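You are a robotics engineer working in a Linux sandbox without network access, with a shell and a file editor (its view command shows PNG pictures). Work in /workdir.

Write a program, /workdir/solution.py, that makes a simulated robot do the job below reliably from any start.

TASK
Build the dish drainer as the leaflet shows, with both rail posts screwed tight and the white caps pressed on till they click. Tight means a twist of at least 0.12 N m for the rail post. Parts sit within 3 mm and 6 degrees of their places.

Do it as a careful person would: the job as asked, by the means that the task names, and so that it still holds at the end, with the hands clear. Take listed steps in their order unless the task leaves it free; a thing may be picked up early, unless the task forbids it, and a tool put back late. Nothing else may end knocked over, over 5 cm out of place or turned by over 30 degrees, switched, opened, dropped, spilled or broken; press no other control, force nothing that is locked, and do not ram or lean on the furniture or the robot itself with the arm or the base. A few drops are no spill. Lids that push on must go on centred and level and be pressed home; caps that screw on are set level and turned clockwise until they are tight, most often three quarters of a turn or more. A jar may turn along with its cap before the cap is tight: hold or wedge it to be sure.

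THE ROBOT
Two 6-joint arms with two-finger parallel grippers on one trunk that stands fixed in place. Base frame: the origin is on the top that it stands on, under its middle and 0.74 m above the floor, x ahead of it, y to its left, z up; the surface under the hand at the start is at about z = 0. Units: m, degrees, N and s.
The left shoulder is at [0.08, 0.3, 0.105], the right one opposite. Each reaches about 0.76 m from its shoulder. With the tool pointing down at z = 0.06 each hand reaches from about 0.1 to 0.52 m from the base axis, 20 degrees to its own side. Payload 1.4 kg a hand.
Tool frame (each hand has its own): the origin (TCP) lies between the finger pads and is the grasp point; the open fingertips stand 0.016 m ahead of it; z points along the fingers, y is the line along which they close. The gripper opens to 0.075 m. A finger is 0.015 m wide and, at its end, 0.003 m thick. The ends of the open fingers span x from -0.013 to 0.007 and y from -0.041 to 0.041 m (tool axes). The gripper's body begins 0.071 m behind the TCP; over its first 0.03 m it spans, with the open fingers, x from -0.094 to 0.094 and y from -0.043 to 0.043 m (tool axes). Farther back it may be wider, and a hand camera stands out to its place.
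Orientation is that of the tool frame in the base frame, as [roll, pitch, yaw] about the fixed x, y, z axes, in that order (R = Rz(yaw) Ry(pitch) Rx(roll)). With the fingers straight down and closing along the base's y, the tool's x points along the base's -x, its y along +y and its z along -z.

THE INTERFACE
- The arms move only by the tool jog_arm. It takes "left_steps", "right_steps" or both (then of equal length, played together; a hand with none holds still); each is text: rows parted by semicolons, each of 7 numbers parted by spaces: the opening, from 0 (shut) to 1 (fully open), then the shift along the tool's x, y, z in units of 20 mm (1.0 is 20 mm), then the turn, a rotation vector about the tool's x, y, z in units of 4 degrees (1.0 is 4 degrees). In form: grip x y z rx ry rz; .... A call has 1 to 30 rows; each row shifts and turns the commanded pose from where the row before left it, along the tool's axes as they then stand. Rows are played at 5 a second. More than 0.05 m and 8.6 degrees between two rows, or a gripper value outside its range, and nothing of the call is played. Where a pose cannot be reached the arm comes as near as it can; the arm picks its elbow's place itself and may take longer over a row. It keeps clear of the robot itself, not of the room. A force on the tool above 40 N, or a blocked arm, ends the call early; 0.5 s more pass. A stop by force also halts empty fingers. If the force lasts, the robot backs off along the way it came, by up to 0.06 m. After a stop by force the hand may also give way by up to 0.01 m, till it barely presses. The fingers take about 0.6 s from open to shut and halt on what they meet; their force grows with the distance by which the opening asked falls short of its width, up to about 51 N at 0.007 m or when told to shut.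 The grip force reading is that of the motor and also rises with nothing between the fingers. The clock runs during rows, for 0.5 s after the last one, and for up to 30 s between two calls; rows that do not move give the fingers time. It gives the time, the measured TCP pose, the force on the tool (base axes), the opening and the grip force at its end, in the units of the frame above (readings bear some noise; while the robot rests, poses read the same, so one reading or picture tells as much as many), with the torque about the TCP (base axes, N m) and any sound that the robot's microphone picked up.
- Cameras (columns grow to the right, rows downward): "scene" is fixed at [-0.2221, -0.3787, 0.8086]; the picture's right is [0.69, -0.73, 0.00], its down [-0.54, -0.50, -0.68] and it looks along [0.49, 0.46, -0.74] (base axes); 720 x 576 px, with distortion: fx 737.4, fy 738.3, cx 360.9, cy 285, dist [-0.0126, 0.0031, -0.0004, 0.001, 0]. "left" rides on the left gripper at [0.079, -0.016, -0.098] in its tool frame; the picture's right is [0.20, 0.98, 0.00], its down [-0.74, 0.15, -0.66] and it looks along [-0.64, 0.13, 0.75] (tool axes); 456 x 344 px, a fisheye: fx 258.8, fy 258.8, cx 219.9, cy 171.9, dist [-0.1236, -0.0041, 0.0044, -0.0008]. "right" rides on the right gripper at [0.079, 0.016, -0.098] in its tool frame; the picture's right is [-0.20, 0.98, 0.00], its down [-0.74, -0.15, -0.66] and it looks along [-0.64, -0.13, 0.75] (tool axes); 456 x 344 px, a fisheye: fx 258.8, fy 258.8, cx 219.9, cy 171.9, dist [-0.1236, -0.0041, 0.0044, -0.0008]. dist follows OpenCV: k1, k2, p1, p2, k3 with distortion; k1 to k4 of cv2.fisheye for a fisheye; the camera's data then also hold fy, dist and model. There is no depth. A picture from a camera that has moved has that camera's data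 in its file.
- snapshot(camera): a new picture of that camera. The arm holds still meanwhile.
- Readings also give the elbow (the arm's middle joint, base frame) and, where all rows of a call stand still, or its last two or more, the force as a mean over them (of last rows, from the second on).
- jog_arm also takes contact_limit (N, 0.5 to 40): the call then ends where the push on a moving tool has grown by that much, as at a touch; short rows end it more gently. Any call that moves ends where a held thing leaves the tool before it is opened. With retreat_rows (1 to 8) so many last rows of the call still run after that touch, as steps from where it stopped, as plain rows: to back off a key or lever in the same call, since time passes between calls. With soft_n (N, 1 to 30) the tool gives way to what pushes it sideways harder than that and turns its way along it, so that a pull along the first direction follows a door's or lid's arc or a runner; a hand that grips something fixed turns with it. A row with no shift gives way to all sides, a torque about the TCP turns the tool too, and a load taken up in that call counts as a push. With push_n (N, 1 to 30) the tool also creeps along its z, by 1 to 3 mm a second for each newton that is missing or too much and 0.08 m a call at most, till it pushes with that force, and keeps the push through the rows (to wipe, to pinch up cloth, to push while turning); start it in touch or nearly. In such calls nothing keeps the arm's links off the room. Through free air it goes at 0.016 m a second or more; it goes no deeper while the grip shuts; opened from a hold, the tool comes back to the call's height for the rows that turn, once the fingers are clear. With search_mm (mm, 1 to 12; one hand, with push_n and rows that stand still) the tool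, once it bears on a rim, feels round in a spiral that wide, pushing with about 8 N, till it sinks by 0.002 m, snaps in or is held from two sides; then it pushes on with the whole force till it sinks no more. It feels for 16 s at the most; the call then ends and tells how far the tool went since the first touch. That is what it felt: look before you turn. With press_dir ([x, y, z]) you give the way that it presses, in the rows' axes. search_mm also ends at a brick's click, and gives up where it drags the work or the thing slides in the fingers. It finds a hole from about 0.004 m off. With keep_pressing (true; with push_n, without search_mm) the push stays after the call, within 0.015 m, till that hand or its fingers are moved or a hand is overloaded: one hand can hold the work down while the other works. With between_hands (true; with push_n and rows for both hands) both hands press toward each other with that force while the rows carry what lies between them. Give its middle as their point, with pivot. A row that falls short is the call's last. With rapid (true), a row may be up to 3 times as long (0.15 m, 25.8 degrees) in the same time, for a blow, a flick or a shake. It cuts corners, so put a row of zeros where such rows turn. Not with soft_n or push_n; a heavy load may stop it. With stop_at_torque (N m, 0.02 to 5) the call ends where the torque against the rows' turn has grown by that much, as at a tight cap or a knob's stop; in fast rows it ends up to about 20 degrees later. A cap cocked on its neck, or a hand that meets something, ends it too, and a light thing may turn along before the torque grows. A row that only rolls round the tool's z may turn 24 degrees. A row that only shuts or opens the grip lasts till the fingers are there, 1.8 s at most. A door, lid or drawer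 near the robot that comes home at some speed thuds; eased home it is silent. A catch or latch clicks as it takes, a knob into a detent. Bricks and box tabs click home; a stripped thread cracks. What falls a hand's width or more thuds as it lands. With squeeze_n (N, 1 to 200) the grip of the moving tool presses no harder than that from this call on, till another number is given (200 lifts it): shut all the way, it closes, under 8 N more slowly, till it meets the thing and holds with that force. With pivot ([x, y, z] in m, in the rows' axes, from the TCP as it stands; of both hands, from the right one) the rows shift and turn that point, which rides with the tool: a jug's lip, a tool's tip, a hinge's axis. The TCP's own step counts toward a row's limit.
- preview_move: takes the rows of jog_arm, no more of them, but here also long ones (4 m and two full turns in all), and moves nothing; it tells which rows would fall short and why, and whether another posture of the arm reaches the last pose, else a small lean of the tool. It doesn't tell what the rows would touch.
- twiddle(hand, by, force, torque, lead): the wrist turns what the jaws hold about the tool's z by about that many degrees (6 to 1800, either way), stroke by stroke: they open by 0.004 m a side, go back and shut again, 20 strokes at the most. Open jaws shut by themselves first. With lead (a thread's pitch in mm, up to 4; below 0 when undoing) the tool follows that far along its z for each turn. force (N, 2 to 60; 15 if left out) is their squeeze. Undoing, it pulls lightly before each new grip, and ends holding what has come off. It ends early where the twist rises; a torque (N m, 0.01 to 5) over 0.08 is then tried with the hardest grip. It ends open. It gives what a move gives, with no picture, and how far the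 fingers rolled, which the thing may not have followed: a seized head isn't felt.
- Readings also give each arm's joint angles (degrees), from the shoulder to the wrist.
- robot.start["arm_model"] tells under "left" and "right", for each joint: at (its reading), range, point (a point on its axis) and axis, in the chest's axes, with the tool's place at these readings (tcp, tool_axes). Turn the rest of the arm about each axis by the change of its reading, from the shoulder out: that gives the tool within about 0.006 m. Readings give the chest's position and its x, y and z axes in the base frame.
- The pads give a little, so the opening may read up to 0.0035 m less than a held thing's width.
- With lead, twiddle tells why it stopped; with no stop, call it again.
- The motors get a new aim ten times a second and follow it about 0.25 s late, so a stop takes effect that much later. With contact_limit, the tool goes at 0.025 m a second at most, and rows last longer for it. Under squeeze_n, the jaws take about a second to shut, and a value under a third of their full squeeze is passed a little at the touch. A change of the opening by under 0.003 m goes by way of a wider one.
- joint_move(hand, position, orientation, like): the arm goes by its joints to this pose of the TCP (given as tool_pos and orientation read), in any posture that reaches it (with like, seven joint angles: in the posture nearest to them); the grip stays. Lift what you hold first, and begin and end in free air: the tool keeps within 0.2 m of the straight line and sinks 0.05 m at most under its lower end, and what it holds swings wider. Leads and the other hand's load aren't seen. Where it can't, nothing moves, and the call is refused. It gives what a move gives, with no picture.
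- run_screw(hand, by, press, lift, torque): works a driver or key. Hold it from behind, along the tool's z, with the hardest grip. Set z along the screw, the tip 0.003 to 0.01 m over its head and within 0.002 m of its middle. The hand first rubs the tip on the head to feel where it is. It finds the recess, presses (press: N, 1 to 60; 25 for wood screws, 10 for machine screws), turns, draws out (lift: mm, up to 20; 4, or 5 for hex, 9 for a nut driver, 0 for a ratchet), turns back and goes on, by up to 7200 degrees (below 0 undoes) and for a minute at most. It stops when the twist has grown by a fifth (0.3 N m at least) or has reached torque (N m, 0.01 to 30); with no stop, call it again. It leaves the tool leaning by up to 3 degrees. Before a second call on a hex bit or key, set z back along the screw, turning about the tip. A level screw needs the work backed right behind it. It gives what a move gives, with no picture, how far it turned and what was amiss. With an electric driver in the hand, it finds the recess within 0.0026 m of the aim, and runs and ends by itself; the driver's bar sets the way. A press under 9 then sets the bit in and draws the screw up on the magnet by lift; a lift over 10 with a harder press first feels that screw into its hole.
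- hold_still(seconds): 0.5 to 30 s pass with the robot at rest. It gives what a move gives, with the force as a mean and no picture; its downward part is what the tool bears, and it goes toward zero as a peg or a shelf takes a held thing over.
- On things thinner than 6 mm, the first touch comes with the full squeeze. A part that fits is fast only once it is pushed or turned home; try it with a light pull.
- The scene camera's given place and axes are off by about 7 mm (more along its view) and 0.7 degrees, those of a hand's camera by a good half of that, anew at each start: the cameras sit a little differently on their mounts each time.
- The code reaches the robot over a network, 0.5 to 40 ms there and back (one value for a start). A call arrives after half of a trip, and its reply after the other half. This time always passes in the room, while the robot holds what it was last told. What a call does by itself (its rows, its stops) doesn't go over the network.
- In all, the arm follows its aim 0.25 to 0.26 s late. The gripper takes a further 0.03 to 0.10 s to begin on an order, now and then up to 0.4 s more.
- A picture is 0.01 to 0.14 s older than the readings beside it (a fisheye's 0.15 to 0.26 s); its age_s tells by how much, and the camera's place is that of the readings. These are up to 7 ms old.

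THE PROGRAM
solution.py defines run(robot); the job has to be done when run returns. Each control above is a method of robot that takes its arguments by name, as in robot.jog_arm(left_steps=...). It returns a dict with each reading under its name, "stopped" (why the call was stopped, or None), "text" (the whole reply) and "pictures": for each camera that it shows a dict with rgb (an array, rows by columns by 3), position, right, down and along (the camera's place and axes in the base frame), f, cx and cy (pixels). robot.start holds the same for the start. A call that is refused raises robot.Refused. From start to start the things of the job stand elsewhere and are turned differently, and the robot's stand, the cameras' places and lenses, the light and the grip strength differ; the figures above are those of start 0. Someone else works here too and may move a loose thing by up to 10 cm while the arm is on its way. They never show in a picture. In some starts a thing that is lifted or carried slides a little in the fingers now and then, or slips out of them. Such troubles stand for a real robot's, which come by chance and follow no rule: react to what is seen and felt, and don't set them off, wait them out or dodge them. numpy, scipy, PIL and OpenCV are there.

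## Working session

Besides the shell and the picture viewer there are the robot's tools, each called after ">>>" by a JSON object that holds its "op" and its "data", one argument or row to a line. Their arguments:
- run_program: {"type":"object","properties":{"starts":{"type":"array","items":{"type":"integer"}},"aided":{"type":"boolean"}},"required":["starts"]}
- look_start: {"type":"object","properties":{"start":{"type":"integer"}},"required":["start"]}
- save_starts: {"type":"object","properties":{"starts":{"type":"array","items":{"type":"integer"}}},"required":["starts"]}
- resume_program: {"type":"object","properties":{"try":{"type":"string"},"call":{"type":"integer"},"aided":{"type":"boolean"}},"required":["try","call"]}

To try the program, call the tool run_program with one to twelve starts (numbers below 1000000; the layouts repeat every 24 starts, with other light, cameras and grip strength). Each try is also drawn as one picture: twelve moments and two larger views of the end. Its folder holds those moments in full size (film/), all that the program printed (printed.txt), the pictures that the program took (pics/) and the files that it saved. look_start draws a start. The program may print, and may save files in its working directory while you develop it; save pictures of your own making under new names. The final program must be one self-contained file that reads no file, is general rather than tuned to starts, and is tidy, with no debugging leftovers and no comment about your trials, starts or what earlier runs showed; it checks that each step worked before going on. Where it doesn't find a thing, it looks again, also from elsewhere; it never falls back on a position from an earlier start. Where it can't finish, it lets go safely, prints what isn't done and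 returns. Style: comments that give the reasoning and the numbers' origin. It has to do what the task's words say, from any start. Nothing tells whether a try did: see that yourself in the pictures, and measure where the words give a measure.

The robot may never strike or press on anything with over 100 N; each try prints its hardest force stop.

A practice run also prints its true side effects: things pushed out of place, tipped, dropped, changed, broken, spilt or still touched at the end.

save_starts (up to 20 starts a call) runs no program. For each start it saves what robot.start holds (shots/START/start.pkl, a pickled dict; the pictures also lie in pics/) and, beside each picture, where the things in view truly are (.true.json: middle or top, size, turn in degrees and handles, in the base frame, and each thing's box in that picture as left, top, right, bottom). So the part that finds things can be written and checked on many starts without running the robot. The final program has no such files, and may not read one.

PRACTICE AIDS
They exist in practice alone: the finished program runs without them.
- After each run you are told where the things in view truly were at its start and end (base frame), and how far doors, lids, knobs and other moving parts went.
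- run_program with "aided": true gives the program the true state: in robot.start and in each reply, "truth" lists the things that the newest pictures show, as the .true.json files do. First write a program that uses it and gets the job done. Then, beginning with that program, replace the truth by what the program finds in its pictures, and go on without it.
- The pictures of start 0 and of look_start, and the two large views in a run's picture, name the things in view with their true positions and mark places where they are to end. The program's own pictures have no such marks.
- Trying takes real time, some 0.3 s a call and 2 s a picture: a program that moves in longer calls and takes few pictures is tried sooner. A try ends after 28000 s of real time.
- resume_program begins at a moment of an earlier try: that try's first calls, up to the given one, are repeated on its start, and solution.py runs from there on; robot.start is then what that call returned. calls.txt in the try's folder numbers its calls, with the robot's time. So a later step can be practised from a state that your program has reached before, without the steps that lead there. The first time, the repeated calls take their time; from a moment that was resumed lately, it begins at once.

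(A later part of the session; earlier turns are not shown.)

```bash
cd /workdir && cat src/10_geom.py src/20_view.py src/30_arm.py
```

```text
import cv2
import numpy as np
from scipy.ndimage import distance_transform_edt, map_coordinates
from scipy.sparse.csgraph import dijkstra
from scipy.spatial.transform import Rotation

MM = 0.001
DEG = np.pi / 180
EX, EY, EZ = np.eye(3)


# ---------------------------------------------------------------- geometry
# Poses are 4 x 4 matrices; every helper also takes stacks of them.

def norm(v):
    return np.linalg.norm(v, axis=-1)


def unit(v):
    return v / (norm(v)[..., None] + 1e-12)


def wrap(angle):
    return (angle + np.pi) % (2 * np.pi) - np.pi


def ramp(values, low, high):
    return np.clip((values - low) / (high - low), 0, 1)


def pose(position=(0, 0, 0), turn=np.eye(3)):
    position, turn = np.asarray(position, float), np.asarray(turn, float)
    T = np.zeros(np.broadcast_shapes(position.shape[:-1], turn.shape[:-2]) + (4, 4))
    T[..., :3, :3], T[..., :3, 3], T[..., 3, 3] = turn, position, 1
    return T


def shift(x=0.0, y=0.0, z=0.0):
    return pose(np.stack(np.broadcast_arrays(x, y, z), -1))


def spin(axis, angle):
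    """A turn about the x (0), y (1) or z (2) axis."""
    i, j = (axis + 1) % 3, (axis + 2) % 3
    T = np.tile(np.eye(4), np.shape(angle) + (1, 1))
    T[..., i, i] = T[..., j, j] = np.cos(angle)
    T[..., j, i] = np.sin(angle)
    T[..., i, j] = -T[..., j, i]
    return T


def nudge(v):
    """The pose of six numbers: a shift, then a rotation vector."""
    return pose(v[:3], cv2.Rodrigues(np.array(v[3:6], float))[0])


def turn_of(T):
    return Rotation.from_matrix(T[..., :3, :3]).as_rotvec()


def inverse(T):
    back = np.swapaxes(T[..., :3, :3], -1, -2)
    return pose(-(back @ T[..., :3, 3:])[..., 0], back)


def apply(T, points):
    points = np.asarray(points, float)
    if points.ndim == 1:
        return T[..., :3, :3] @ points + T[..., :3, 3]
    return points @ np.swapaxes(T[..., :3, :3], -1, -2) + T[..., None, :3, 3]


def flat_pose(x, y, yaw, z=0.0):
    return shift(x, y, z) @ spin(2, yaw)


def yaw_of(T):
    return np.arctan2(T[..., 1, 0], T[..., 0, 0])


def circle(radius, count, z=0.0):
    a = np.arange(count) * 2 * np.pi / count
    return np.stack([radius * np.cos(a), radius * np.sin(a), np.full(count, z)], -1)


def grid(*axes):
    return np.stack(np.meshgrid(*axes, indexing="ij"), -1).reshape(-1, len(axes))


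def jacobian(function, x, step=1e-6):
    value = function(x)
    return value, np.stack([(function(x + step * e) - value) / step for e in np.eye(len(x))], -1)


# ---------------------------------------------------------------- pictures

EDGE_NOISE = 0.5    # px; edges scatter by 0.1 to 0.2 px, but neighbouring ones err together


class View:
    """A picture with its lens and the camera's pose (x right, y down, z along the view)."""

    def __init__(self, picture):
        self.rgb = np.asarray(picture["rgb"], np.float32)
        self.focal = np.array([picture["f"], picture.get("fy", picture["f"])])
        self.centre = np.array([picture["cx"], picture["cy"]])
        self.fisheye = picture.get("model") == "fisheye"
        self.dist = np.asarray(picture.get("dist", np.zeros(5)), float)
        axes = np.array([picture["right"], picture["down"], picture["along"]], float).T
        self.pose = pose(picture["position"], Rotation.from_matrix(axes).as_matrix())
        self.size = np.array(self.rgb.shape[1::-1])
        self.smooth = cv2.GaussianBlur(self.rgb, (0, 0), 0.7)
        self.arm = None
        # Where the room shows: off the border and, for a fisheye, inside its image circle.
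        self.open = np.zeros(self.rgb.shape[:2], np.uint8)
        self.open[3:-3, 3:-3] = 1
        if self.fisheye:
            rows, columns = np.indices(self.open.shape)
            self.open[np.hypot(columns - self.centre[0], rows - self.centre[1]) > 0.89 * self.focal[0]] = 0

    @property
    def eye(self):
        return self.pose[:3, 3]

    def lens(self, points):
        """Pixels of points given in the camera's axes."""
        k = self.dist
        if self.fisheye:
            r = np.hypot(points[..., 0], points[..., 1]) + 1e-12
            t = np.minimum(np.arctan2(r, points[..., 2]), 1.5)
            s = t * t
            scale = t * (1 + s * (k[0] + s * (k[1] + s * (k[2] + s * k[3])))) / r
            return self.centre + self.focal * points[..., :2] * scale[..., None]
        depth = np.maximum(points[..., 2], 0.05)
        x, y = points[..., 0] / depth, points[..., 1] / depth
        s = np.minimum(x * x + y * y, 1.5)
        g = 1 + s * (k[0] + s * (k[1] + s * k[4]))
        return self.centre + self.focal * np.stack([x * g + 2 * k[2] * x * y + k[3] * (s + 2 * x * x),
                                                    y * g + 2 * k[3] * x * y + k[2] * (s + 2 * y * y)], -1)

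    def project(self, points):
        return self.lens((np.asarray(points) - self.eye) @ self.pose[:3, :3])

    def shows(self, pixels):
        at = np.clip(np.round(pixels), 0, self.size - 1).astype(int)
        return self.open[at[..., 1], at[..., 0]] > 0

    def rays(self, pixels):
        """Unit directions, in base axes, of pixels."""
        m = (np.asarray(pixels, float) - self.centre) / self.focal
        if self.fisheye:
            angles = np.linspace(0, 1.5, 1500)
            radii = (self.lens(np.stack([np.sin(angles), 0 * angles, np.cos(angles)], -1)) - self.centre) / self.focal
            t = np.interp(norm(m), radii[:, 0], angles)[..., None]
            d = np.concatenate([unit(m) * np.sin(t), np.cos(t)], -1)
        else:
            d = np.concatenate([m, np.ones_like(m[..., :1])], -1)
            for _ in range(6):
                d[..., :2] += m - (self.lens(d) - self.centre) / self.focal
        return unit(d) @ self.pose[:3, :3].T

    def on_level(self, pixels, z):
        """Where the rays of these pixels come down to the height z."""
        d = self.rays(pixels)
        return self.eye + d * ((z - self.eye[2]) / np.minimum(d[..., 2], -1e-3))[..., None]


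def sample(image, pixels):
    """Bilinear values of an image at pixels; a last axis of channels is kept."""
    at = [pixels[..., 1], pixels[..., 0]]
    if image.ndim == 2:
        return map_coordinates(image, at, order=1, mode="nearest")
    return np.stack([map_coordinates(image[..., c], at, order=1, mode="nearest") for c in range(image.shape[2])], -1)


def edge_normals(view, points, tangents, outward):
    """Pixels of outline points, and the picture's unit normals that point off the thing."""
    pixels = view.project(points)
    along = unit(view.project(points + 1e-4 * tangents) - pixels)
    normals = np.stack([along[..., 1], -along[..., 0]], -1)
    side = ((view.project(points + 1e-4 * outward) - pixels) * normals).sum(-1)
    return pixels, normals * np.where(side < 0, -1, 1)[..., None]


def find_edges(view, pixels, normals, reach, likeness):
    """The offset along each normal of the best colour edge near by, and a weight from 0 to 1 for it.

    likeness is an image that is high on the thing; only edges at which it falls outward count.
    """
    steps = np.arange(-reach - 1.5, reach + 1.51, 0.5)
    line = pixels[:, None] + steps[:, None] * normals[:, None]
    colour = sample(view.smooth, line)
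    slope = norm(colour[:, 2:] - colour[:, :-2])
    before, peak, after = slope[:, :-2], slope[:, 1:-1], slope[:, 2:]
    steps, line = steps[2:-2], line[:, 2:-2]
    merit = np.where((peak >= before) & (peak > after) & (peak > 3), peak / (peak + 15), 0)
    if likeness is not None:
        fall = sample(likeness, line - 2 * normals[:, None]) - sample(likeness, line + 2 * normals[:, None])
        merit = merit * np.clip(fall / 0.15, 0, 1)
    rows, best = np.arange(len(pixels)), (merit * np.exp(-(steps / reach) ** 2)).argmax(1)
    before, peak, after = before[rows, best], peak[rows, best], after[rows, best]
    offset = steps[best] + np.clip(0.25 * (after - before) / np.maximum(2 * peak - before - after, 1e-6), -0.5, 0.5)
    return offset, merit[rows, best]


def fit_edges(view, outline, spread, likeness, reaches=(5, 3, 2, 1.5), start=None, usable=None):
    """Fits the numbers x of outline(x) -> (points, tangents, outward) to the picture's edges.

    spread is how far each number may be from zero. Gives x, what the edges alone tell about x
    (an information matrix), and for each usable outline point whether an edge confirms it.
    """
    x = np.zeros(len(spread)) if start is None else np.array(start, float)
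    prior = np.diag(np.asarray(spread, float) ** -2)
    for reach in reaches:
        points, tangents, outward = outline(x)
        pixels, normals = edge_normals(view, points, tangents, outward)
        seen = view.shows(pixels) if usable is None else view.shows(pixels) & usable(points)
        offset, merit = find_edges(view, pixels, normals, reach, likeness)
        edges, merit = pixels + offset[:, None] * normals, merit * seen
        miss, J = jacobian(lambda y: ((view.project(outline(y)[0]) - edges) * normals).sum(1), x)
        step = np.zeros(len(x))
        for width in (reach, 0.5 * reach, 0.25 * reach, 0.25 * reach):
            weight = merit / (1 + ((miss + J @ step) / width) ** 2) ** 2 / EDGE_NOISE ** 2
            information = J.T @ (weight[:, None] * J)
            step = -np.linalg.solve(information + prior, J.T @ (weight * miss) + prior @ x)
        x = x + step
    return x, information, ((np.abs(miss + J @ step) < 1.0) & (merit > 0.15))[seen]


def contrast(view, outline, shifts, likeness, usable=None):
    """For each shift of an outline, how clearly the thing is inside it and something else outside."""
    points, tangents, outward = outline
    normals = edge_normals(view, points, tangents, outward)[1]
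    pixels = view.project(points + shifts[:, None])
    if likeness is None:
        # Any edge counts, but for those that are much darker inside than the rest, such as the rims of holes.
        inside = sample(view.smooth, pixels - 1.5 * normals)
        fall = np.minimum(norm(inside - sample(view.smooth, pixels + 1.5 * normals)) / 80, 0.6)
        fall *= ramp(norm(inside) / (np.median(norm(inside), 1, keepdims=True) + 1), 0.5, 0.8)
    else:
        fall = sample(likeness, pixels - 2 * normals) - sample(likeness, pixels + 2 * normals)
    seen = view.shows(pixels) if usable is None else view.shows(pixels) & usable(points)
    return (np.clip(fall, -0.3, 0.6) * seen).sum(1)


# ---------------------------------------------------------------- the arms
# Joints here: azimuth, shoulder, elbow, wrist pitch, side tilt (0 when straight), roll.

DOWN = pose(turn=np.diag([-1.0, 1.0, -1.0]))
MAX_OPENING = 75 * MM
LINK_RADIUS, LINK_BALLS = 45 * MM, 9
PARKED = np.array([0, -25, 75, 80, 0, 0]) * DEG     # the hand high over its own side of the table
# Each joint is a spring toward its aim (N m per radian). Friction holds it back by a fixed angle and by a share of its
# load, as if a force acted at the hand's middle; a little of the hand's weight is not carried; damping holds a joint
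# back by a share of what it covers in a row. All of this comes from comparing aims with readings.
STIFFNESS = np.array([80, 80, 80, 10, 10, 10.0])
FRICTION = np.array([0.32, 0.0, 0.05, 0.45, 0.62, 0.55]) * DEG
LOAD_FRICTION, SAG = np.array([0, 4.1, 4.1, 1.0, 1.0, 0]), 0.45      # N
HAND_MIDDLE = np.array([-0.04, 0, -0.11])
LAG = np.array([0.3, 0.3, 0.3, 0.75, 0.75, 0.75])
# One finger's edges in mm (tool x, distance from its pad's face, tool z), fitted to hand camera pictures:
# down the sloping far side, round the tip, and up the outside of the straight near side.
FINGER = np.array([(-56.4, 2.6, -43.8), (-17.2, -0.1, -0.9), (-4.2, -0.2, 13.8), (5.2, 0.0, 14.2),
                   (7.0, 2.1, 14.7), (7.1, 7.1, -13.5), (7.1, 21.6, -48.5), (4.1, 25.8, -52.2)]) * MM
FINGER_SAMPLES = (8, 5, 2, 1, 6, 8, 3)
# What makes the true hand differ from the one that is read, with the likely size of each: joint zeros,
# sag of four joints under gravity, link lengths, the foot's place and lean, the hand's place and lean.
ERROR_SPREAD = np.r_[np.array([1, 1.5, 1.5, 2.5, 2.5, 2.5]) * DEG, [1.0 * DEG] * 4, [2 * MM] * 3,
                     [6 * MM] * 3, [0.7 * DEG] * 2, [1 * MM] * 3, [0.25 * DEG] * 2]


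def tool_pose(position, azimuth, pitch):
    """The hand pointing down, then pitched so that its fingers point toward the azimuth; the jaws stay level."""
    return pose(position) @ spin(2, azimuth) @ spin(1, -np.asarray(pitch)) @ DOWN


def finger_outline(opening):
    points, tangents, outward = [], [], []
    for side in (1, -1):
        corners = (FINGER + [0, opening / 2, 0]) * [1, side, 1]
        middle = np.array([-4 * MM, side * (opening / 2 + 4 * MM), -15 * MM])
        for a, b, count in zip(corners, corners[1:], FINGER_SAMPLES):
            points.append(np.linspace(a, b, count + 2)[1:-1])
            tangents.append(np.tile(unit(b - a), (count, 1)))
            outward.append(unit(points[-1] - middle))
    return np.concatenate(points), np.concatenate(tangents), np.concatenate(outward)


def finger_balls():
    """Balls (x, distance from the pad's face, z, radius) that cover one finger, a wedge that thickens upward."""
    levels = [(13, -6, 2.5), (6, -11, 2.5), (-2, -18, 2.7), (-10, -25, 3.3), (-19, -33, 4.7), (-30, -44, 7),
              (-43, -56, 10), (-58, -94, 13)]
    return np.array([(x, r, z, r) for z, far, r in levels
                     for x in np.linspace(far + r, 7 - r, int((7 - far - 2 * r) / max(1.8 * r, 8.5)) + 2)]) * MM


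FINGER_BALLS = finger_balls()
# The rest of the hand in mm, measured in pictures of it: body, motor, cable box and the camera's stalk.
HAND_BALLS = np.array([(x, y, -74, 17) for x in (-79, -55, -32, -8) for y in (-28, 0, 28)]
                      + [(-44, 0, z, 34) for z in (-110, -145, -180)] + [(-84, 0, -98, 18)]
                      + [(x, 0, -120, 12) for x in (0, 20, 40, 60)]) * MM


class Setback(Exception):
    """A step did not work out; the caller may look again and retry."""


class Arm:
    """One arm: its geometry, its calibration, and the calls that move it."""

    def __init__(self, robot, side):
        self.robot, self.side = robot, side
        model = robot.start["arm_model"][side]
        points = np.array(model["point"]) + robot.start["chest position"]
        at, ranges = np.array(model["at"]) * DEG, np.array(model["range"]) * DEG
        self.foot = np.r_[points[0, :2], 0.0]
        self.shoulder = shift(norm((points[1] - points[0])[:2]), 0, points[1, 2])
        upper, fore = points[3] - points[1], points[4] - points[3]
        tilt_axis = np.array(model["axis"][5])
        wrist = points[5] + tilt_axis * (tilt_axis @ (points[4] - points[5]))
        self.lengths = np.array([norm(upper), norm(fore), norm(wrist - points[4])])
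        self.elbow_bend = np.arccos(unit(fore)[2]) - at[1] - at[3]
        self.reach = pose(np.array(model["tool_axes"]) @ (model["tcp"] - wrist + robot.start["chest position"]))
        self.limits = np.array([np.sort(ranges[0] * model["axis"][0][2]), ranges[1], ranges[3], ranges[4],
                                ranges[5] - np.pi / 2, ranges[6]])
        # Rows are poses, so keep off the straight elbow and the sideways wrist, where poses leave joints open.
        self.limits[2, 0], self.limits[4] = 12 * DEG - self.elbow_bend, (-70 * DEG, 70 * DEG)
        self.error = np.zeros(len(ERROR_SPREAD))
        self.note(robot.start)
        self.mount = inverse(self.read) @ View(robot.start["pictures"][side]).pose
        self.aim, self.opening = self.q.copy(), MAX_OPENING
        self.held, self.anchored, self.strain, self.heard = None, False, np.zeros(6), ""

    def frames(self, q, longer=np.zeros(3)):
        """Poses of the shoulder, elbow, wrist pitch joint, wrist centre and tool."""
        q, (upper, fore, hand) = np.moveaxis(np.asarray(q), -1, 0), self.lengths + longer
        shoulder = pose(self.foot) @ spin(2, q[0]) @ self.shoulder @ spin(1, q[1])
        elbow = shoulder @ shift(z=upper) @ spin(1, q[2] + self.elbow_bend)
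        knuckle = elbow @ shift(z=fore) @ spin(1, q[3] - self.elbow_bend - np.pi)
        wrist = knuckle @ shift(z=-hand)
        return shoulder, elbow, knuckle, wrist, wrist @ spin(0, q[4]) @ spin(2, q[5]) @ DOWN @ self.reach

    def solve(self, T):
        """The joints at which the tool reads T; not-a-number where that is out of reach."""
        W = T @ inverse(self.reach) @ DOWN
        centre = W[..., :3, 3] - self.foot
        azimuth = np.arctan2(centre[..., 1], centre[..., 0])
        R = spin(2, -azimuth) @ W
        lean = np.arctan2(R[..., 0, 2], R[..., 2, 2])
        tilt, roll = -np.arcsin(np.clip(R[..., 1, 2], -1, 1)), np.arctan2(R[..., 1, 0], R[..., 1, 1])
        upper, fore, hand = self.lengths
        out = norm(centre[..., :2]) + hand * np.sin(lean) - self.shoulder[0, 3]
        up = centre[..., 2] + hand * np.cos(lean) - self.shoulder[2, 3]
        cosine = (out ** 2 + up ** 2 - upper ** 2 - fore ** 2) / (2 * upper * fore)
        bend = np.arccos(np.where(np.abs(cosine) < 1, cosine, np.nan))
        shoulder = np.arctan2(out, up) - np.arctan2(fore * np.sin(bend), upper + fore * np.cos(bend))
        elbow = bend - self.elbow_bend
        return np.stack([azimuth, shoulder, elbow, wrap(lean + np.pi - shoulder - elbow), tilt, roll], -1)

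    def true_pose(self, q, error=None):
        """Where the tool really is when the joints read q."""
        e = self.error if error is None else error
        shoulder, elbow, knuckle, wrist, tool = self.frames(q)
        weight = apply(tool, HAND_MIDDLE)
        sag = np.zeros(np.shape(q))
        for joint, frame, axis, span in ((1, shoulder, 1, 0.3), (2, elbow, 1, 0.3), (3, knuckle, 1, 0.1),
                                         (4, wrist, 0, 0.06)):
            lever = np.cross(weight - frame[..., :3, 3], -EZ)
            sag[..., joint] = e[5 + joint] * (lever * frame[..., :3, axis]).sum(-1) / span
        stand = pose(self.foot) @ nudge(np.r_[e[13:18], 0]) @ pose(-self.foot)
        return stand @ self.frames(q + e[:6] + sag, e[10:13])[-1] @ nudge(np.r_[e[18:23], 0])

    def joints_for(self, T):
        """The joint readings that put the tool really at T."""
        wanted = T
        for _ in range(4):
            q = self.solve(wanted)
            wanted = wanted @ inverse(self.true_pose(q)) @ T
        return self.solve(wanted)

    def room(self, q):
        """The angle left to the nearest joint limit; very negative out of reach."""
        return np.nan_to_num(np.minimum(q - self.limits[:, 0], self.limits[:, 1] - q).min(-1), nan=-9.0)

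    def balls(self, q, opening):
        """Centres and radii of balls that cover the arm; those of the links come first."""
        shoulder, elbow, knuckle, wrist, _ = self.frames(q + self.error[:6])
        fingers = FINGER_BALLS + [0, opening / 2, 0, 0]
        camera = np.r_[apply(self.mount, -0.017 * EZ), 0.024]
        hand = np.r_[[camera], HAND_BALLS, fingers, fingers * [1, -1, 1, 1]]
        links = [apply(shoulder, np.outer([0.2], EZ)), apply(elbow, np.outer(np.linspace(0, self.lengths[1], 6), EZ)),
                 apply(wrist, np.outer([0.04, 0.075], EX))]
        return (np.concatenate(links + [apply(self.true_pose(q), hand[:, :3])], -2),
                np.r_[[LINK_RADIUS] * 7, 0.036, 0.036, hand[:, 3]])

    def rates(self, q, point):
        """How a point that rides with the tool shifts with each joint."""
        places = apply(self.frames(q + 1e-5 * np.eye(7, 6, -1))[-1], point)
        return (places[1:] - places[0]).T / 1e-5

    def give(self, pushed, watched):
        """How far one point of the tool gives way for each newton on another, as a matrix in base axes."""
        return self.rates(self.q, watched) @ (self.rates(self.q, pushed) / STIFFNESS).T

    @property
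    def pose(self):
        return self.true_pose(self.q)

    def note(self, reply):
        turn = Rotation.from_euler("xyz", reply[self.side + "_orientation"], degrees=True).as_matrix()
        self.read = pose(reply[self.side + "_tool_pos"], turn)
        self.q = self.solve(self.read)
        self.width = reply[self.side + "_gripper_width"]
        self.force = np.array(reply[self.side + "_ft_force"])
        self.reply = reply
        return reply

    def rows(self, path, opening=None):
        """The jog rows that lead the aim through these joint angles, one row for each unless it is too long."""
        if opening is not None:
            self.opening = opening
        rows = []
        for q in path:
            step = inverse(self.frames(self.aim)[-1]) @ self.frames(q)[-1]
            count = int(max(norm(step[:3, 3]) / 0.04, norm(turn_of(step)) / (8 * DEG))) + 1
            T = self.frames(np.linspace(self.aim, q, count + 1))[-1]
            for step in inverse(T[:-1]) @ T[1:]:
                numbers = np.r_[self.opening / MAX_OPENING, step[:3, 3] / 0.02, turn_of(step) / (4 * DEG)]
                rows.append(" ".join(f"{n:.5f}" for n in numbers))
            self.aim = np.array(q)
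        return rows

    def jog(self, rows, **options):
        for first in range(0, len(rows), 30):
            reply = self.note(self.robot.jog_arm(**{self.side + "_steps": ";".join(rows[first:first + 30])}, **options))
            self.heard += reply.get("heard") or ""
            if reply["stopped"] or "out of reach" in reply["text"]:
                self.aim, self.strain, self.anchored = self.q.copy(), np.zeros(6), False
                raise Setback(f"the {self.side} arm was held up ({reply['stopped'] or 'out of reach'})")
        return self.reply

    def move(self, path, opening=None, still=0, forces=np.zeros(3), point=np.zeros(3), **options):
        """Leads the joints through a path, a row for each entry, while a point of the tool pushes with these forces.

        The aims run ahead of the path by the joints' friction and lag, and by what their springs need for the force.
        """
        if self.room(path).min() < -1 * DEG:
            raise Setback(f"the {self.side} hand cannot reach there")
        last, aims, way = self.q, [], None
        for q, following, force in zip(path, np.r_[path[1:], path[-1:]], np.broadcast_to(forces, (len(path), 3))):
            lever = self.rates(q, HAND_MIDDLE)[2] / STIFFNESS
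            friction, moves = FRICTION + LOAD_FRICTION * np.abs(lever), np.abs(q - last) > 0.1 * DEG
            if way is None:
                way = np.clip((self.aim - self.strain - self.q) / (friction + 1e-6), -1, 1)
            way, last = np.where(moves, np.sign(q - last), way), np.where(moves, q, last)
            self.strain = SAG * lever + force @ self.rates(q, point) / STIFFNESS
            if self.held:
                self.strain += self.held.kind.weight * self.rates(q, apply(self.held.local, self.held.kind.middle))[2] / STIFFNESS
            aims.append(np.clip(q + way * friction + LAG * (following - q) + self.strain, *self.limits.T))
        return self.jog(self.rows(aims + aims[-1:] * still, opening), **options)

    def line(self, T, step=0.012, **options):
        """Goes straight to a true tool pose, by so much in a row."""
        start = self.pose
        way = np.r_[apply(inverse(start), T[:3, 3]), turn_of(inverse(start) @ T)]
        count = int(max(norm(way[:3]) / step, norm(way[3:]) / (5 * DEG))) + 1
        return self.move(self.joints_for(np.array([start @ nudge(way * (k + 1) / count) for k in range(count)])), **options)

    def grip(self, opening, **options):
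        """Sets the jaws. The springs are slackened first, or the hand would jump as it lets go."""
        self.strain = SAG * self.rates(self.q, HAND_MIDDLE)[2] / STIFFNESS
        return self.jog(self.rows([self.q + self.strain]) + self.rows([self.aim] * 2, opening), **options)

    def anchor(self, q):
        """Goes to joint angles by an absolute move; rows are relative, so only this makes the aim known."""
        T = self.frames(q)[-1]
        angles = Rotation.from_matrix(T[:3, :3]).as_euler("xyz", degrees=True)
        self.note(self.robot.joint_move(hand=self.side, position=T[:3, 3].tolist(), orientation=angles.tolist()))
        self.aim, self.strain, self.anchored = np.array(q), np.zeros(6), True

    def view(self, picture, width):
        """A picture of this hand's camera with the calibrated pose, and with the gripper blanked out."""
        view = View(picture)
        view.arm, view.q, view.pose = self, self.q, self.mount
        for side in (1, -1):
            rim = (np.r_[FINGER, [(0.007, 0.028, -0.075), (-0.08, 0, -0.075)]] + [0, width / 2, 0]) * [1, side, 1]
            pad = np.array([(0.007, 0, 0.014), (0.007, 0, -0.075)]) + [0, side * width / 2, 0]
            for corners in (rim, np.r_[pad, rim[[8, 7, 6, 5, 4]]], np.r_[pad, rim[[9, 0, 1, 2]]]):
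                edge = np.linspace(corners, np.roll(corners, -1, 0), 6, axis=1).reshape(-1, 3)
                polygon = [np.round(view.project(edge)).astype(np.int32)]
                cv2.polylines(cv2.fillPoly(view.open, polygon, 0), polygon, True, 0, 5)
        body = view.project(np.linspace((0.007, -0.075, -0.059), (0.007, 0.075, -0.059), 20))
        cv2.fillPoly(view.open, [np.r_[body, body[[-1, 0]] + [0, 400]].astype(np.int32)], 0)
        view.pose = self.pose @ self.mount
        return view

    def look(self):
        return self.view(self.robot.snapshot(camera=self.side)["pictures"][self.side], self.width)

    def find_mount(self, picture):
        """Finds how the camera really sits on the hand, from where the fingers show in its picture."""
        view = View(picture)
        view.pose = inverse(self.read) @ view.pose
        dark = -np.log(view.smooth.max(2) + 10)
        points, tangents, outward = finger_outline(self.width)

        def moved(x):
            return pose(view.eye) @ nudge(x) @ pose(-view.eye)

        shifts = grid(*[np.arange(-12, 12.1, 1.2) * MM] * 3)
        start = shifts[contrast(view, (points, tangents, outward), shifts, dark).argmax()]
        x, _, hits = fit_edges(view, lambda x: (apply(moved(x), points), tangents, outward),
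                               [4 * MM] * 3 + [0.25 * DEG] * 3, dark, (3, 2, 1.5), np.r_[start, 0, 0, 0])
        if hits.mean() > 0.7:
            self.mount = inverse(moved(x)) @ view.pose
        return hits.mean() > 0.7
```

```bash
cd /workdir && cat src/40_base.py src/50_parts.py src/60_world.py
```

```text
# ---------------------------------------------------------------- the base board
# Its frame: origin under its middle, x along it toward the cup's end, y toward the posts' side.

BOARD = np.array([320, 170, 28]) * MM
BACK_ROW, FRONT_ROW, GLASS_HOLES, POST_HOLES = range(0, 5), range(5, 10), range(10, 13), range(13, 15)
HOLES = np.array([(-135 + 40 * i, 15, 28) for i in range(5)] + [(-135 + 40 * i, -55, 28) for i in range(5)]
                 + [(65, 15, 28), (65, -60, 28), (130, -60, 28), (-135, 69, 28), (65, 69, 28)]) * MM
HOLE_RADIUS, INSERT_RADIUS = 6.2 * MM, 4.2 * MM
RECESS, RECESS_RADIUS = np.array([122, 30, 28]) * MM, 29 * MM


def join(*outlines):
    return tuple(np.concatenate(parts) for parts in zip(*outlines))


def placed(T, outline):
    return apply(T, outline[0]), outline[1] @ T[:3, :3].T, outline[2] @ T[:3, :3].T


def hole_outline(centre, radius, count=10):
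    spokes = circle(1, count)
    return centre + radius * spokes, np.cross(EZ, spokes), -spokes


def line_outline(a, b, outward, spacing):
    count = max(int(norm(b - a) / spacing), 4)
    return np.linspace(a, b, count + 2)[1:-1], np.tile(unit(b - a), (count, 1)), np.tile(outward, (count, 1))


def top_outline(size, spacing):
    corners = np.array([(1, 1, 2), (-1, 1, 2), (-1, -1, 2), (1, -1, 2), (1, 1, 2)]) * size / 2
    return join(*[line_outline(a, b, np.cross(unit(b - a), EZ), spacing) for a, b in zip(corners, corners[1:])])


def dark_spots(view):
    """Middles of the small dark blobs that have plain light wood all round them."""
    red = view.smooth[..., 0]
    around = cv2.morphologyEx(red, cv2.MORPH_CLOSE, cv2.getStructuringElement(cv2.MORPH_ELLIPSE, (27, 27)))
    count, labels, stats, _ = cv2.connectedComponentsWithStats((red < 0.65 * around).astype(np.uint8))
    spots = []
    for label in range(1, count):
        x, y, w, h, area = stats[label]
        if not 5 <= area <= 500 or area < 0.5 * w * h or min(x, y) < 4:
            continue
        window = np.s_[y - 4:y + h + 4, x - 4:x + w + 4]
        distance = cv2.distanceTransform((labels[window] != label).astype(np.uint8), cv2.DIST_L2, 3)
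        ring = view.smooth[window][(distance > 2) & (distance <= 4)]
        colour = np.median(ring, 0)
        weight = np.clip((0.85 - red[window] / colour[0]) / 0.4, 0, 1) * (distance <= 2)
        if colour[0] > 1.4 * colour[2] and ring[:, 0].std() < 0.14 * colour[0] and weight.sum() > 2:
            rows, columns = np.indices(weight.shape)
            spots.append(np.array([(weight * columns).sum(), (weight * rows).sum()]) / weight.sum() + [x - 4, y - 4])
    return np.reshape(spots, (-1, 2))


def match_holes(view):
    """The board's pose from its pattern of holes alone, wherever it lies, with the number of holes that agree."""
    spots = dark_spots(view)
    if len(spots) < 6:
        return None, 0
    seen, model = view.on_level(spots, BOARD[2]) @ [1, 1j, 0], HOLES @ [1, 1j, 0]
    # Every pair of spots laid on every pair of holes of about that distance gives a guess.
    (i, j), (a, b) = np.triu_indices(len(seen), 1), np.nonzero(1 - np.eye(len(model)))
    span = (seen[j] - seen[i])[:, None]
    turn = span / (model[b] - model[a])
    k, m = np.nonzero((np.abs(np.abs(turn) - 1) < 0.15) & (np.abs(span) > 0.06) & (np.abs(span) < 0.15))
    turn, origin = turn[k, m], seen[i[k]] - turn[k, m] * model[a[m]]
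    gaps = np.abs((turn[:, None] * model + origin[:, None])[..., None] - seen)
    wood = view.smooth[..., 0] > 1.45 * view.smooth[..., 2]
    inner = top_outline(BOARD - [0.02, 0.02, 0], 0.02)[0]
    prior = np.diag(np.array([0.1, 0.1, 0.012, 3 * DEG, 3 * DEG, 1]) ** -2.0)
    best, tried = (0, None, 0), set()
    for guess in np.argsort(-np.exp(-(gaps.min(2) / 0.008) ** 2).sum(1))[:300]:
        nearest, close = gaps[guess].argmin(1), gaps[guess].min(1) < 0.008
        key = tuple(np.where(close, nearest, -1))
        if key in tried or len(tried) >= 12:
            continue
        tried.add(key)
        T, x = flat_pose(origin[guess].real, origin[guess].imag, np.angle(turn[guess])), np.zeros(6)
        for gate in (6, 4, 2, 1.2, 1.2):
            miss, J = jacobian(lambda y: (view.project(apply(T @ nudge(y), HOLES)) - spots[nearest])[close].ravel(), x)
            x = x - np.linalg.solve(J.T @ J / EDGE_NOISE ** 2 + prior, J.T @ miss / EDGE_NOISE ** 2 + prior @ x)
            off = norm(view.project(apply(T @ nudge(x), HOLES))[:, None] - spots)
            nearest, close = off.argmin(1), off.min(1) < gate
        # The rows repeat every 40 mm; a guess that is one hole off has its margin off the wood.
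        margin = view.project(apply(T @ nudge(x), inner))
        bare = (view.shows(margin) & (sample(wood.astype(float), margin) < 0.5)).sum()
        score = np.exp(-off.min(1) ** 2).sum() - 0.1 * x @ prior @ x - 0.1 * bare
        if score > best[0]:
            best = (score, T @ nudge(x), close.sum())
    return best[1:]


class Calibration:
    """A Kalman filter for both arms' errors and the board's place, fed with the board's pose in hand pictures."""

    def __init__(self, arms, board):
        self.arms = arms
        self.state = np.r_[np.zeros(2 * len(ERROR_SPREAD)), board[:2, 3], yaw_of(board)]
        self.doubt = np.diag(np.r_[ERROR_SPREAD, ERROR_SPREAD, 0.1, 0.1, 0.5] ** 2)

    @property
    def board(self):
        return flat_pose(*self.state[-3:])

    def loosen(self, by):
        """Allows for the board having been pushed about this far since it was last seen."""
        self.doubt[-3:, -3:] += np.diag([by, by, by / 0.15]) ** 2

    def update(self, view, board, information):
        """Takes in one sighting; gives the board's pose in that view under the new calibration."""
        arm, n = view.arm, len(ERROR_SPREAD)
        index = np.r_[np.arange(n) + n * self.arms.index(arm), 2 * n + np.arange(3)]
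        in_tool = arm.mount @ inverse(view.pose) @ board

        def miss(x):
            gap = inverse(arm.true_pose(view.q, x[:n]) @ nudge(x[-6:]) @ in_tool) @ flat_pose(*x[n:n + 3])
            return np.r_[gap[:3, 3], turn_of(gap)]

        # What the error model cannot explain is about half a millimetre and a tenth of a degree at the tool.
        unexplained = np.diag([0.5 * MM] * 3 + [0.12 * DEG] * 3) ** 2
        sighting = np.linalg.inv(information + np.diag(np.array([0.03] * 3 + [0.2] * 3) ** -2.0))
        state = self.state
        for attempt in range(3):
            value, J = jacobian(miss, np.r_[state[index], np.zeros(6)])
            H = np.zeros((6, len(state)))
            H[:, index] = J[:, :-6]
            value = value + H @ (self.state - state)
            noise = sighting + J[:, -6:] @ unexplained @ J[:, -6:].T
            self.surprise = value @ np.linalg.solve(H @ self.doubt @ H.T + noise, value)
            if attempt == 1 and self.surprise > 30:
                self.loosen(0.05)
            gain = self.doubt @ H.T @ np.linalg.inv(H @ self.doubt @ H.T + noise)
            state = self.state - gain @ value
        self.state, self.doubt = state, self.doubt - gain @ H @ self.doubt
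        for k, each in enumerate(self.arms):
            each.error = state[k * n:(k + 1) * n]
        view.pose = arm.true_pose(view.q) @ arm.mount
        return arm.true_pose(view.q) @ in_tool


def fit_board(view, guess, empty=range(13), usable=None, reaches=(4, 2.5, 1.5)):
    holes = [hole_outline(HOLES[k], INSERT_RADIUS if k in POST_HOLES else HOLE_RADIUS) for k in empty]
    shape = join(top_outline(BOARD, 0.01), *holes)
    likeness = np.log(np.maximum(view.smooth[..., 0] - view.smooth[..., 2], 0) + 15)
    x, information, hits = fit_edges(view, lambda x: placed(guess @ nudge(x), shape),
                                     [0.01, 0.01, 0.005, 1.5 * DEG, 1.5 * DEG, 3 * DEG], likeness, reaches, usable=usable)
    return guess @ nudge(x), information, hits


# ---------------------------------------------------------------- things

class Solid:
    """A box, or with no width a cylinder, round a thing's z axis; sizes in mm."""

    def __init__(self, low, high, length, width=None):
        self.round = width is None
        self.half = np.array([length, width or length, high - low]) * MM / 2
        self.middle = (low + high) * MM / 2 * EZ

    def distance(self, points):
        p = points - self.middle
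        d = np.stack([norm(p[..., :2]), np.abs(p[..., 2])], -1) - self.half[1:] if self.round else np.abs(p) - self.half
        return norm(np.maximum(d, 0)) + np.minimum(d.max(-1), 0)

    def entry(self, eye, rays, swell):
        """How far each ray runs till it meets the solid, made larger all round by swell."""
        eye, half, rays = eye - self.middle, self.half + swell, rays + 1e-9
        a, b = (-half - eye) / rays, (half - eye) / rays
        near, far = np.minimum(a, b).max(-1), np.maximum(a, b).min(-1)
        if self.round:
            square, mixed = (rays[..., :2] ** 2).sum(-1), rays[..., :2] @ eye[:2]
            root = np.sqrt(np.maximum(mixed ** 2 - square * (eye[:2] @ eye[:2] - half[0] ** 2), 0))
            near, far = np.maximum(near, (-mixed - root) / square), np.minimum(far, (root - mixed) / square)
        return np.where((near < far) & (near > 0), near, np.inf)

    def rim(self, spacing):
        if self.round:
            return circle(self.half[0], max(int(2 * np.pi * self.half[0] / spacing), 5))
        corners = np.array([(1, 1, 0), (-1, 1, 0), (-1, -1, 0), (1, -1, 0), (1, 1, 0)]) * self.half
        return np.concatenate([np.linspace(a, b, int(norm(b - a) / spacing) + 1, endpoint=False)
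                               for a, b in zip(corners, corners[1:])])

    def skin(self, spacing):
        levels = np.linspace(-1, 1, int(2 * self.half[2] / spacing) + 2) * self.half[2]
        return np.concatenate([self.rim(spacing) + self.middle + z * EZ for z in levels])

    def outline(self, eye):
        """The silhouette as the eye sees it: points, tangents, and directions that lead off the solid."""
        eye, parts = eye - self.middle, []
        spacing = np.clip(self.half.max() / 8, 4 * MM, 12 * MM)
        if self.round:
            radius, tall = self.half[1], self.half[2] * EZ
            toward, half = np.arctan2(eye[1], eye[0]), np.arccos(min(radius / norm(eye[:2]), 1))
            for spoke in spin(2, toward + np.array([half, -half]))[:, :3, 0]:
                parts.append(line_outline(radius * spoke - tall, radius * spoke + tall, spoke, spacing))
            for way in (-1, 1):
                face_shows = way * eye[2] > tall[2]
                arc = np.linspace(half, 2 * np.pi - half, 11) if face_shows else np.linspace(-half, half, 11)
                spokes = spin(2, toward + arc[1:-1])[:, :3, 0]
                parts.append((radius * spokes + way * tall, np.cross(EZ, spokes), spokes + way * EZ))
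        else:
            faces = np.r_[np.eye(3), -np.eye(3)]
            facing = faces @ eye > np.abs(faces) @ self.half
            for a in faces[facing]:
                for b in faces[~facing & (faces @ a == 0)]:
                    along = np.cross(a, b)
                    parts.append(line_outline((a + b - along) * self.half, (a + b + along) * self.half, a + b, spacing))
        return placed(pose(self.middle), join(*parts))


class Kind:
    """A shape, with its origin in the middle of the face that it rests on, and its colour.

    Things whose sides look as grey as the table have a ring (height, radius) on top that stands out.
    """

    def __init__(self, name, colour, *solids, ring=None, weight=0.0):
        self.name, self.colour, self.solids, self.ring, self.weight = name, colour, solids, ring, weight
        self.round, self.half, self.middle = solids[0].round, solids[0].half, solids[0].middle
        self.low = min(s.middle[2] - s.half[2] for s in solids)
        self.high = max(s.middle[2] + s.half[2] for s in solids)

    def skin(self, spacing=13 * MM):
        return np.concatenate([s.skin(spacing) for s in self.solids])

    def outline(self, T, eye, whole=True):
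        eye = apply(inverse(T), eye)
        points, tangents, outward = join(*[s.outline(eye) for s in self.solids])
        # An edge counts only where the thing's other solids are neither in front of it nor behind it.
        bare = np.all([np.isinf(s.entry(eye, unit(points - eye), -0.5 * MM)) for s in self.solids], 0)
        outline = points[bare], tangents[bare], outward[bare]
        if self.ring and unit(eye)[2] > 0.3:
            (z, radius), spokes = np.array(self.ring) * MM, circle(1, 32)
            sides = (outline[0][:, 2] < z - MM) & whole
            outline = join([part[sides] for part in outline], (radius * spokes + z * EZ, np.cross(EZ, spokes), spokes))
        if self is RAIL and whole and eye[2] > self.high:
            outline = join(outline, *[hole_outline(np.array([x, 0, self.high]), 5.75 * MM, 12) for x in (-0.1, 0.1)])
        return placed(T, outline)


# Sizes measured in calibrated close-up pictures. A post is a body, a spigot on top and a stud below.
BASE = Kind("base", "wood", Solid(0, 28, 320, 170))
POST = Kind("rail post", "wood", Solid(0, 115, 22), Solid(115, 135, 10), Solid(-13, 0, 8), weight=0.35)
RAIL = Kind("cloth rail", "dark wood", Solid(0, 16, 236, 24), weight=0.55)
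CUP = Kind("cutlery cup", "steel", Solid(0, 100, 56), ring=(100, 25.5), weight=0.9)
PLATE_PEG = Kind("plate peg", "wood", Solid(0, 95, 12))
GLASS_PEG = Kind("glass peg", "dark wood", Solid(0, 135, 12))
CAP = Kind("cap", "white", Solid(0, 18, 21), Solid(18, 22, 12), ring=(18, 10.5))
LONG_HOLDER = Kind("holder of the plate pegs", "green", Solid(0, 22, 220, 89))
SHORT_HOLDER = Kind("holder of the posts", "green", Solid(0, 22, 140, 89))
LEAFLET = Kind("leaflet", "white", Solid(0, 297, 2, 420))
LEAFLET_LEAN = 28 * DEG
PEG_DEPTH, CUP_DEPTH, CAP_DEPTH = 18 * MM, 18 * MM, 12 * MM
THREAD, FIRST_TURN = 5 * MM, 45 * DEG       # a post's stud drops in freely up to its last 5 mm
# What comes in each holder, and where its origin is.
SLOTS = {LONG_HOLDER: [(PLATE_PEG, (x, y, 6)) for x in (-90, -45, 0, 45, 90) for y in (-27, 27)],
         SHORT_HOLDER: [(GLASS_PEG, (x, 25, 6)) for x in (-50, 0, 50)] + [(POST, (x, -25, 22)) for x in (-35, 35)]}


class Thing:
    """A thing in the room; it rides with its parent, which may be another thing or an arm."""

    def __init__(self, kind, place, parent=None):
        self.kind, self.fitted = kind, False
        self.put(place, parent)

    def put(self, place, parent=None):
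        self.parent, self.local = parent, place if parent is None else inverse(parent.pose) @ place

    @property
    def pose(self):
        return self.local if self.parent is None else self.parent.pose @ self.local

    @property
    def middle(self):
        return apply(self.pose, self.kind.middle)


def obstacle(place, *sizes):
    return Thing(Kind("obstacle", None, Solid(*sizes)), place)


def limbs(arm, q=PARKED):
    """An arm as three plain obstacles: upper arm, forearm and hand."""
    shoulder, elbow, _, _, tool = arm.frames(q)
    return [obstacle(shoulder, -45, 300, 95), obstacle(elbow @ shift(x=-0.02), -30, 290, 120),
            obstacle(tool, -215, 16, 220, 110)]


# ---------------------------------------------------------------- the room, and ways through it

# Friction and lag leave a travelling hand up to about a centimetre off its path.
CLEARANCE = 18 * MM
FAR = 40 * MM
# About how far the hand's outer parts go when a joint turns by a radian.
JOINT_SWEEP = np.array([0.35, 0.35, 0.3, 0.22, 0.18, 0.1])


def sweep(a, b):
    return norm((a - b) * JOINT_SWEEP)


def wall(y):
    return obstacle(shift(y=y + 0.5), 0, 2000, 3000, 1000)


class World:
    """All that is known to be in the room, and how to move the arms among it."""

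    def __init__(self, robot):
        self.arms = [Arm(robot, side) for side in ("left", "right")]
        self.random = np.random.default_rng(0)
        self.table = obstacle(pose(), -100, 0, 3000, 3000)
        # The robot's own fixed parts: a mast that leans back between the arms, and each arm's foot and plate.
        mast = shift(z=0.1) @ spin(1, -27 * DEG)
        self.things = [self.table, obstacle(pose(), 0, 120, 110), obstacle(mast, 0, 700, 96)]
        for arm in self.arms:
            self.things += [obstacle(pose(arm.foot), 0, 130, 100), obstacle(pose(arm.foot), 0, 6, 74, 204)]
        # By its own readings, the robot also refuses to enter these spaces round them (mapped with preview_move).
        self.barred = [obstacle(pose(arm.foot), 0, 72, 96, 232) for arm in self.arms] + self.things[1:3]
        # Space that the arms keep out of until they have looked: all that is lower than the tallest part,
        # the far side where the leaflet stands, and all to the left of where the left arm starts.
        self.unseen = [obstacle(pose(), 0, 165, 3000, 3000), wall(0.39),
                       obstacle(shift(x=0.39) @ spin(1, LEAFLET_LEAN) @ shift(x=0.2), 0, 300, 400, 3000)]

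    def of(self, *kinds):
        return [thing for thing in self.things if thing.kind in kinds]

    def add(self, thing):
        self.things.append(thing)
        return thing

    def other(self, arm):
        return self.arms[1 - self.arms.index(arm)]

    def distances(self, points, things, within):
        """The distance from each point to the nearest of these things, or about `within` if that is less."""
        flat = points.reshape(-1, 3)
        x, y, z = np.ascontiguousarray(flat.T)
        least, most, nearest = flat.min(0), flat.max(0), np.full(len(flat), within)
        for thing in things:
            T = thing.pose
            for solid in thing.kind.solids:
                middle, half = apply(T, solid.middle), np.abs(T[:3, :3]) @ solid.half + within
                if (middle - half < most).all() and (middle + half > least).all():
                    near = np.flatnonzero((np.abs(z - middle[2]) < half[2]) & (np.abs(y - middle[1]) < half[1]))
                    near = near[np.abs(x[near] - middle[0]) < half[0]]
                    nearest[near] = np.minimum(nearest[near], solid.distance((flat[near] - T[:3, 3]) @ T[:3, :3]))
        return nearest.reshape(points.shape[:-1])

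    def around(self, arm, ignore=()):
        """What an arm must keep off. One arm works at a time, and the other is parked meanwhile."""
        things = [thing for thing in self.things if thing is not arm.held and thing not in ignore]
        return things + self.unseen + limbs(self.other(arm))

    def gaps(self, arm, q, opening, ignore=()):
        """The free space round each of the arm's balls, for each row of joint angles."""
        centres, radii = arm.balls(q, opening)
        gaps = self.distances(centres, self.around(arm, ignore), LINK_RADIUS + FAR)
        shoulder, *_, tool = arm.frames(q)
        hand = apply(tool @ inverse(arm.true_pose(q)), centres[:, LINK_BALLS:])
        upper = apply(inverse(shoulder), hand)
        upper[..., 2] -= np.clip(upper[..., 2], 0, arm.lengths[0])
        upper = norm(upper) - LINK_RADIUS
        upper[:, 1:1 + len(HAND_BALLS)] -= 18 * MM
        gaps[:, LINK_BALLS:] = np.min([gaps[:, LINK_BALLS:], upper, self.distances(hand, self.barred, LINK_RADIUS + FAR)], 0)
        return np.minimum(gaps - radii, FAR)

    def clearance(self, arm, q):
        """The least free space round the arm and what it holds."""
        gaps = self.gaps(arm, q, max(arm.width, arm.opening)).min(1)
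        if arm.held:
            skin = apply(arm.true_pose(q) @ arm.held.local, arm.held.kind.skin())
            gaps = np.minimum(gaps, self.distances(skin, self.around(arm), FAR).min(1))
        return gaps

    def depths(self, eye, rays, things, swell=0.0):
        """How far each ray runs till it meets one of these things."""
        depths = np.full(rays.shape[:-1], np.inf)
        for thing in things:
            T = thing.pose
            for solid in thing.kind.solids:
                depths = np.minimum(depths, solid.entry((eye - T[:3, 3]) @ T[:3, :3], rays @ T[:3, :3], swell))
        return depths

    def shaft(self, arm, q):
        """The way straight up from these joints to where there is room, and the clearance along it."""
        rises = np.arange(0, 0.15, 0.005)
        path = arm.joints_for(shift(z=rises[1:]) @ arm.true_pose(q))
        path = np.r_[[q], path[np.cumprod(arm.room(path) > 2 * DEG) > 0]]
        gaps = np.maximum(self.clearance(arm, path), 0)
        free = np.cumprod(gaps > np.minimum(np.maximum.accumulate(gaps), 5 * MM) - 2 * MM)
        count = 1 + np.where(free, np.minimum(gaps, CLEARANCE) - 0.02 * rises[:len(gaps)], -1).argmax()
        return path[:count], gaps[:count]

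    def route(self, arm, goal):
        """A free way to the goal, and the clearance along it.

        The shortest way over random stopovers, most of them higher up, is checked leg by leg;
        a blocked leg is struck out and the search repeated.
        """
        ends = np.array([arm.q, goal])
        tight = self.clearance(arm, ends)
        if tight[1] < 0:
            raise Setback(f"there is no room for the {arm.side} hand")

        def surplus(q, wanted):
            # The ends may be in tight places; from there the demand grows gradually.
            gaps = self.clearance(arm, q)
            return gaps, gaps - np.minimum((tight - 2 * MM + 0.15 * sweep(q[:, None], ends)).min(1), wanted)

        for count, wanted in ((0, CLEARANCE), (60, CLEARANCE), (300, CLEARANCE / 2)):
            share = np.clip(self.random.uniform(-0.4, 1.4, (count, 1)), 0, 1)
            size = self.random.uniform(0.15, 1, (count, 1)) * (1 + count / 300)
            stray = size * DEG * self.random.normal([0, -22, 0, 0, 0, 0], [6, 8, 14, 14, 10, 10], (count, 6))
            nodes = np.clip(ends[0] + share * (ends[1] - ends[0]) + stray, *(arm.limits + [4 * DEG, -4 * DEG]).T)
            nodes = np.r_[ends, nodes[surplus(nodes, wanted + 5 * MM)[1] > 0] if count else nodes]
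            lengths, legs = sweep(nodes[:, None], nodes) + 0.04, {}
            for _ in range(1 + count):
                before, chain = dijkstra(lengths, indices=1, return_predecessors=True)[1], [0]
                while before[chain[-1]] >= 0:
                    chain.append(before[chain[-1]])
                if len(chain) == 1:
                    break
                for i, j in zip(chain, chain[1:]):
                    if (i, j) not in legs:
                        q = np.linspace(nodes[i], nodes[j], int(sweep(nodes[i], nodes[j]) / 0.012) + 3)
                        gaps, spare = surplus(q, wanted)
                        if spare.min() < 0:
                            lengths[i, j] = lengths[j, i] = 0
                            break
                        legs[i, j] = q, gaps
                else:
                    return join(*[legs[leg] for leg in zip(chain, chain[1:])])
        raise Setback(f"there is no free way for the {arm.side} hand")

    @staticmethod
    def paced(arm, q, gaps):
        """Cuts a way into rows that stay under jog_arm's limits, and are shorter where there is little room."""
        T = arm.frames(q)[-1]
        steps = inverse(T[:-1]) @ T[1:]
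        rows = np.max([norm(steps[:, :3, 3]) / 0.036, norm(turn_of(steps)) / (7 * DEG),
                       np.abs(np.diff(q, axis=0)).max(1) / (9 * DEG)], 0)
        clock = np.r_[0, np.cumsum(rows / np.clip(0.12 + 1.3 * gaps[1:] / FAR, 0.12, 1))]
        # Half and quarter rows at the ends keep the hand from swinging past its goal.
        times = np.cumsum(np.r_[0.5, np.ones(int(clock[-1])), 0.5, 0.25, 0.1])
        times *= clock[-1] / times[-1]
        return np.stack([np.interp(times, clock, angles) for angles in q.T], -1)

    def rise(self, arm):
        if not arm.anchored:
            arm.anchor(np.clip(arm.q, *arm.limits.T))
        path, gaps = self.shaft(arm, arm.q)
        if len(path) > 1:
            arm.move(self.paced(arm, path, gaps))

    def park(self, arm):
        if sweep(arm.q, PARKED) > 0.02:
            self.rise(arm)
            arm.move(self.paced(arm, *self.route(arm, PARKED)))

    def go(self, arm, goal, opening=None):
        """Brings an arm up, across, and down to rest at the goal; the other one first withdraws."""
        self.rise(arm)
        self.park(self.other(arm))
        arm.opening = arm.opening if arm.held else opening
        path, gaps = self.shaft(arm, goal)
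        arm.move(self.paced(arm, *join(self.route(arm, path[-1]), (path[::-1], gaps[::-1]))), still=2)
```

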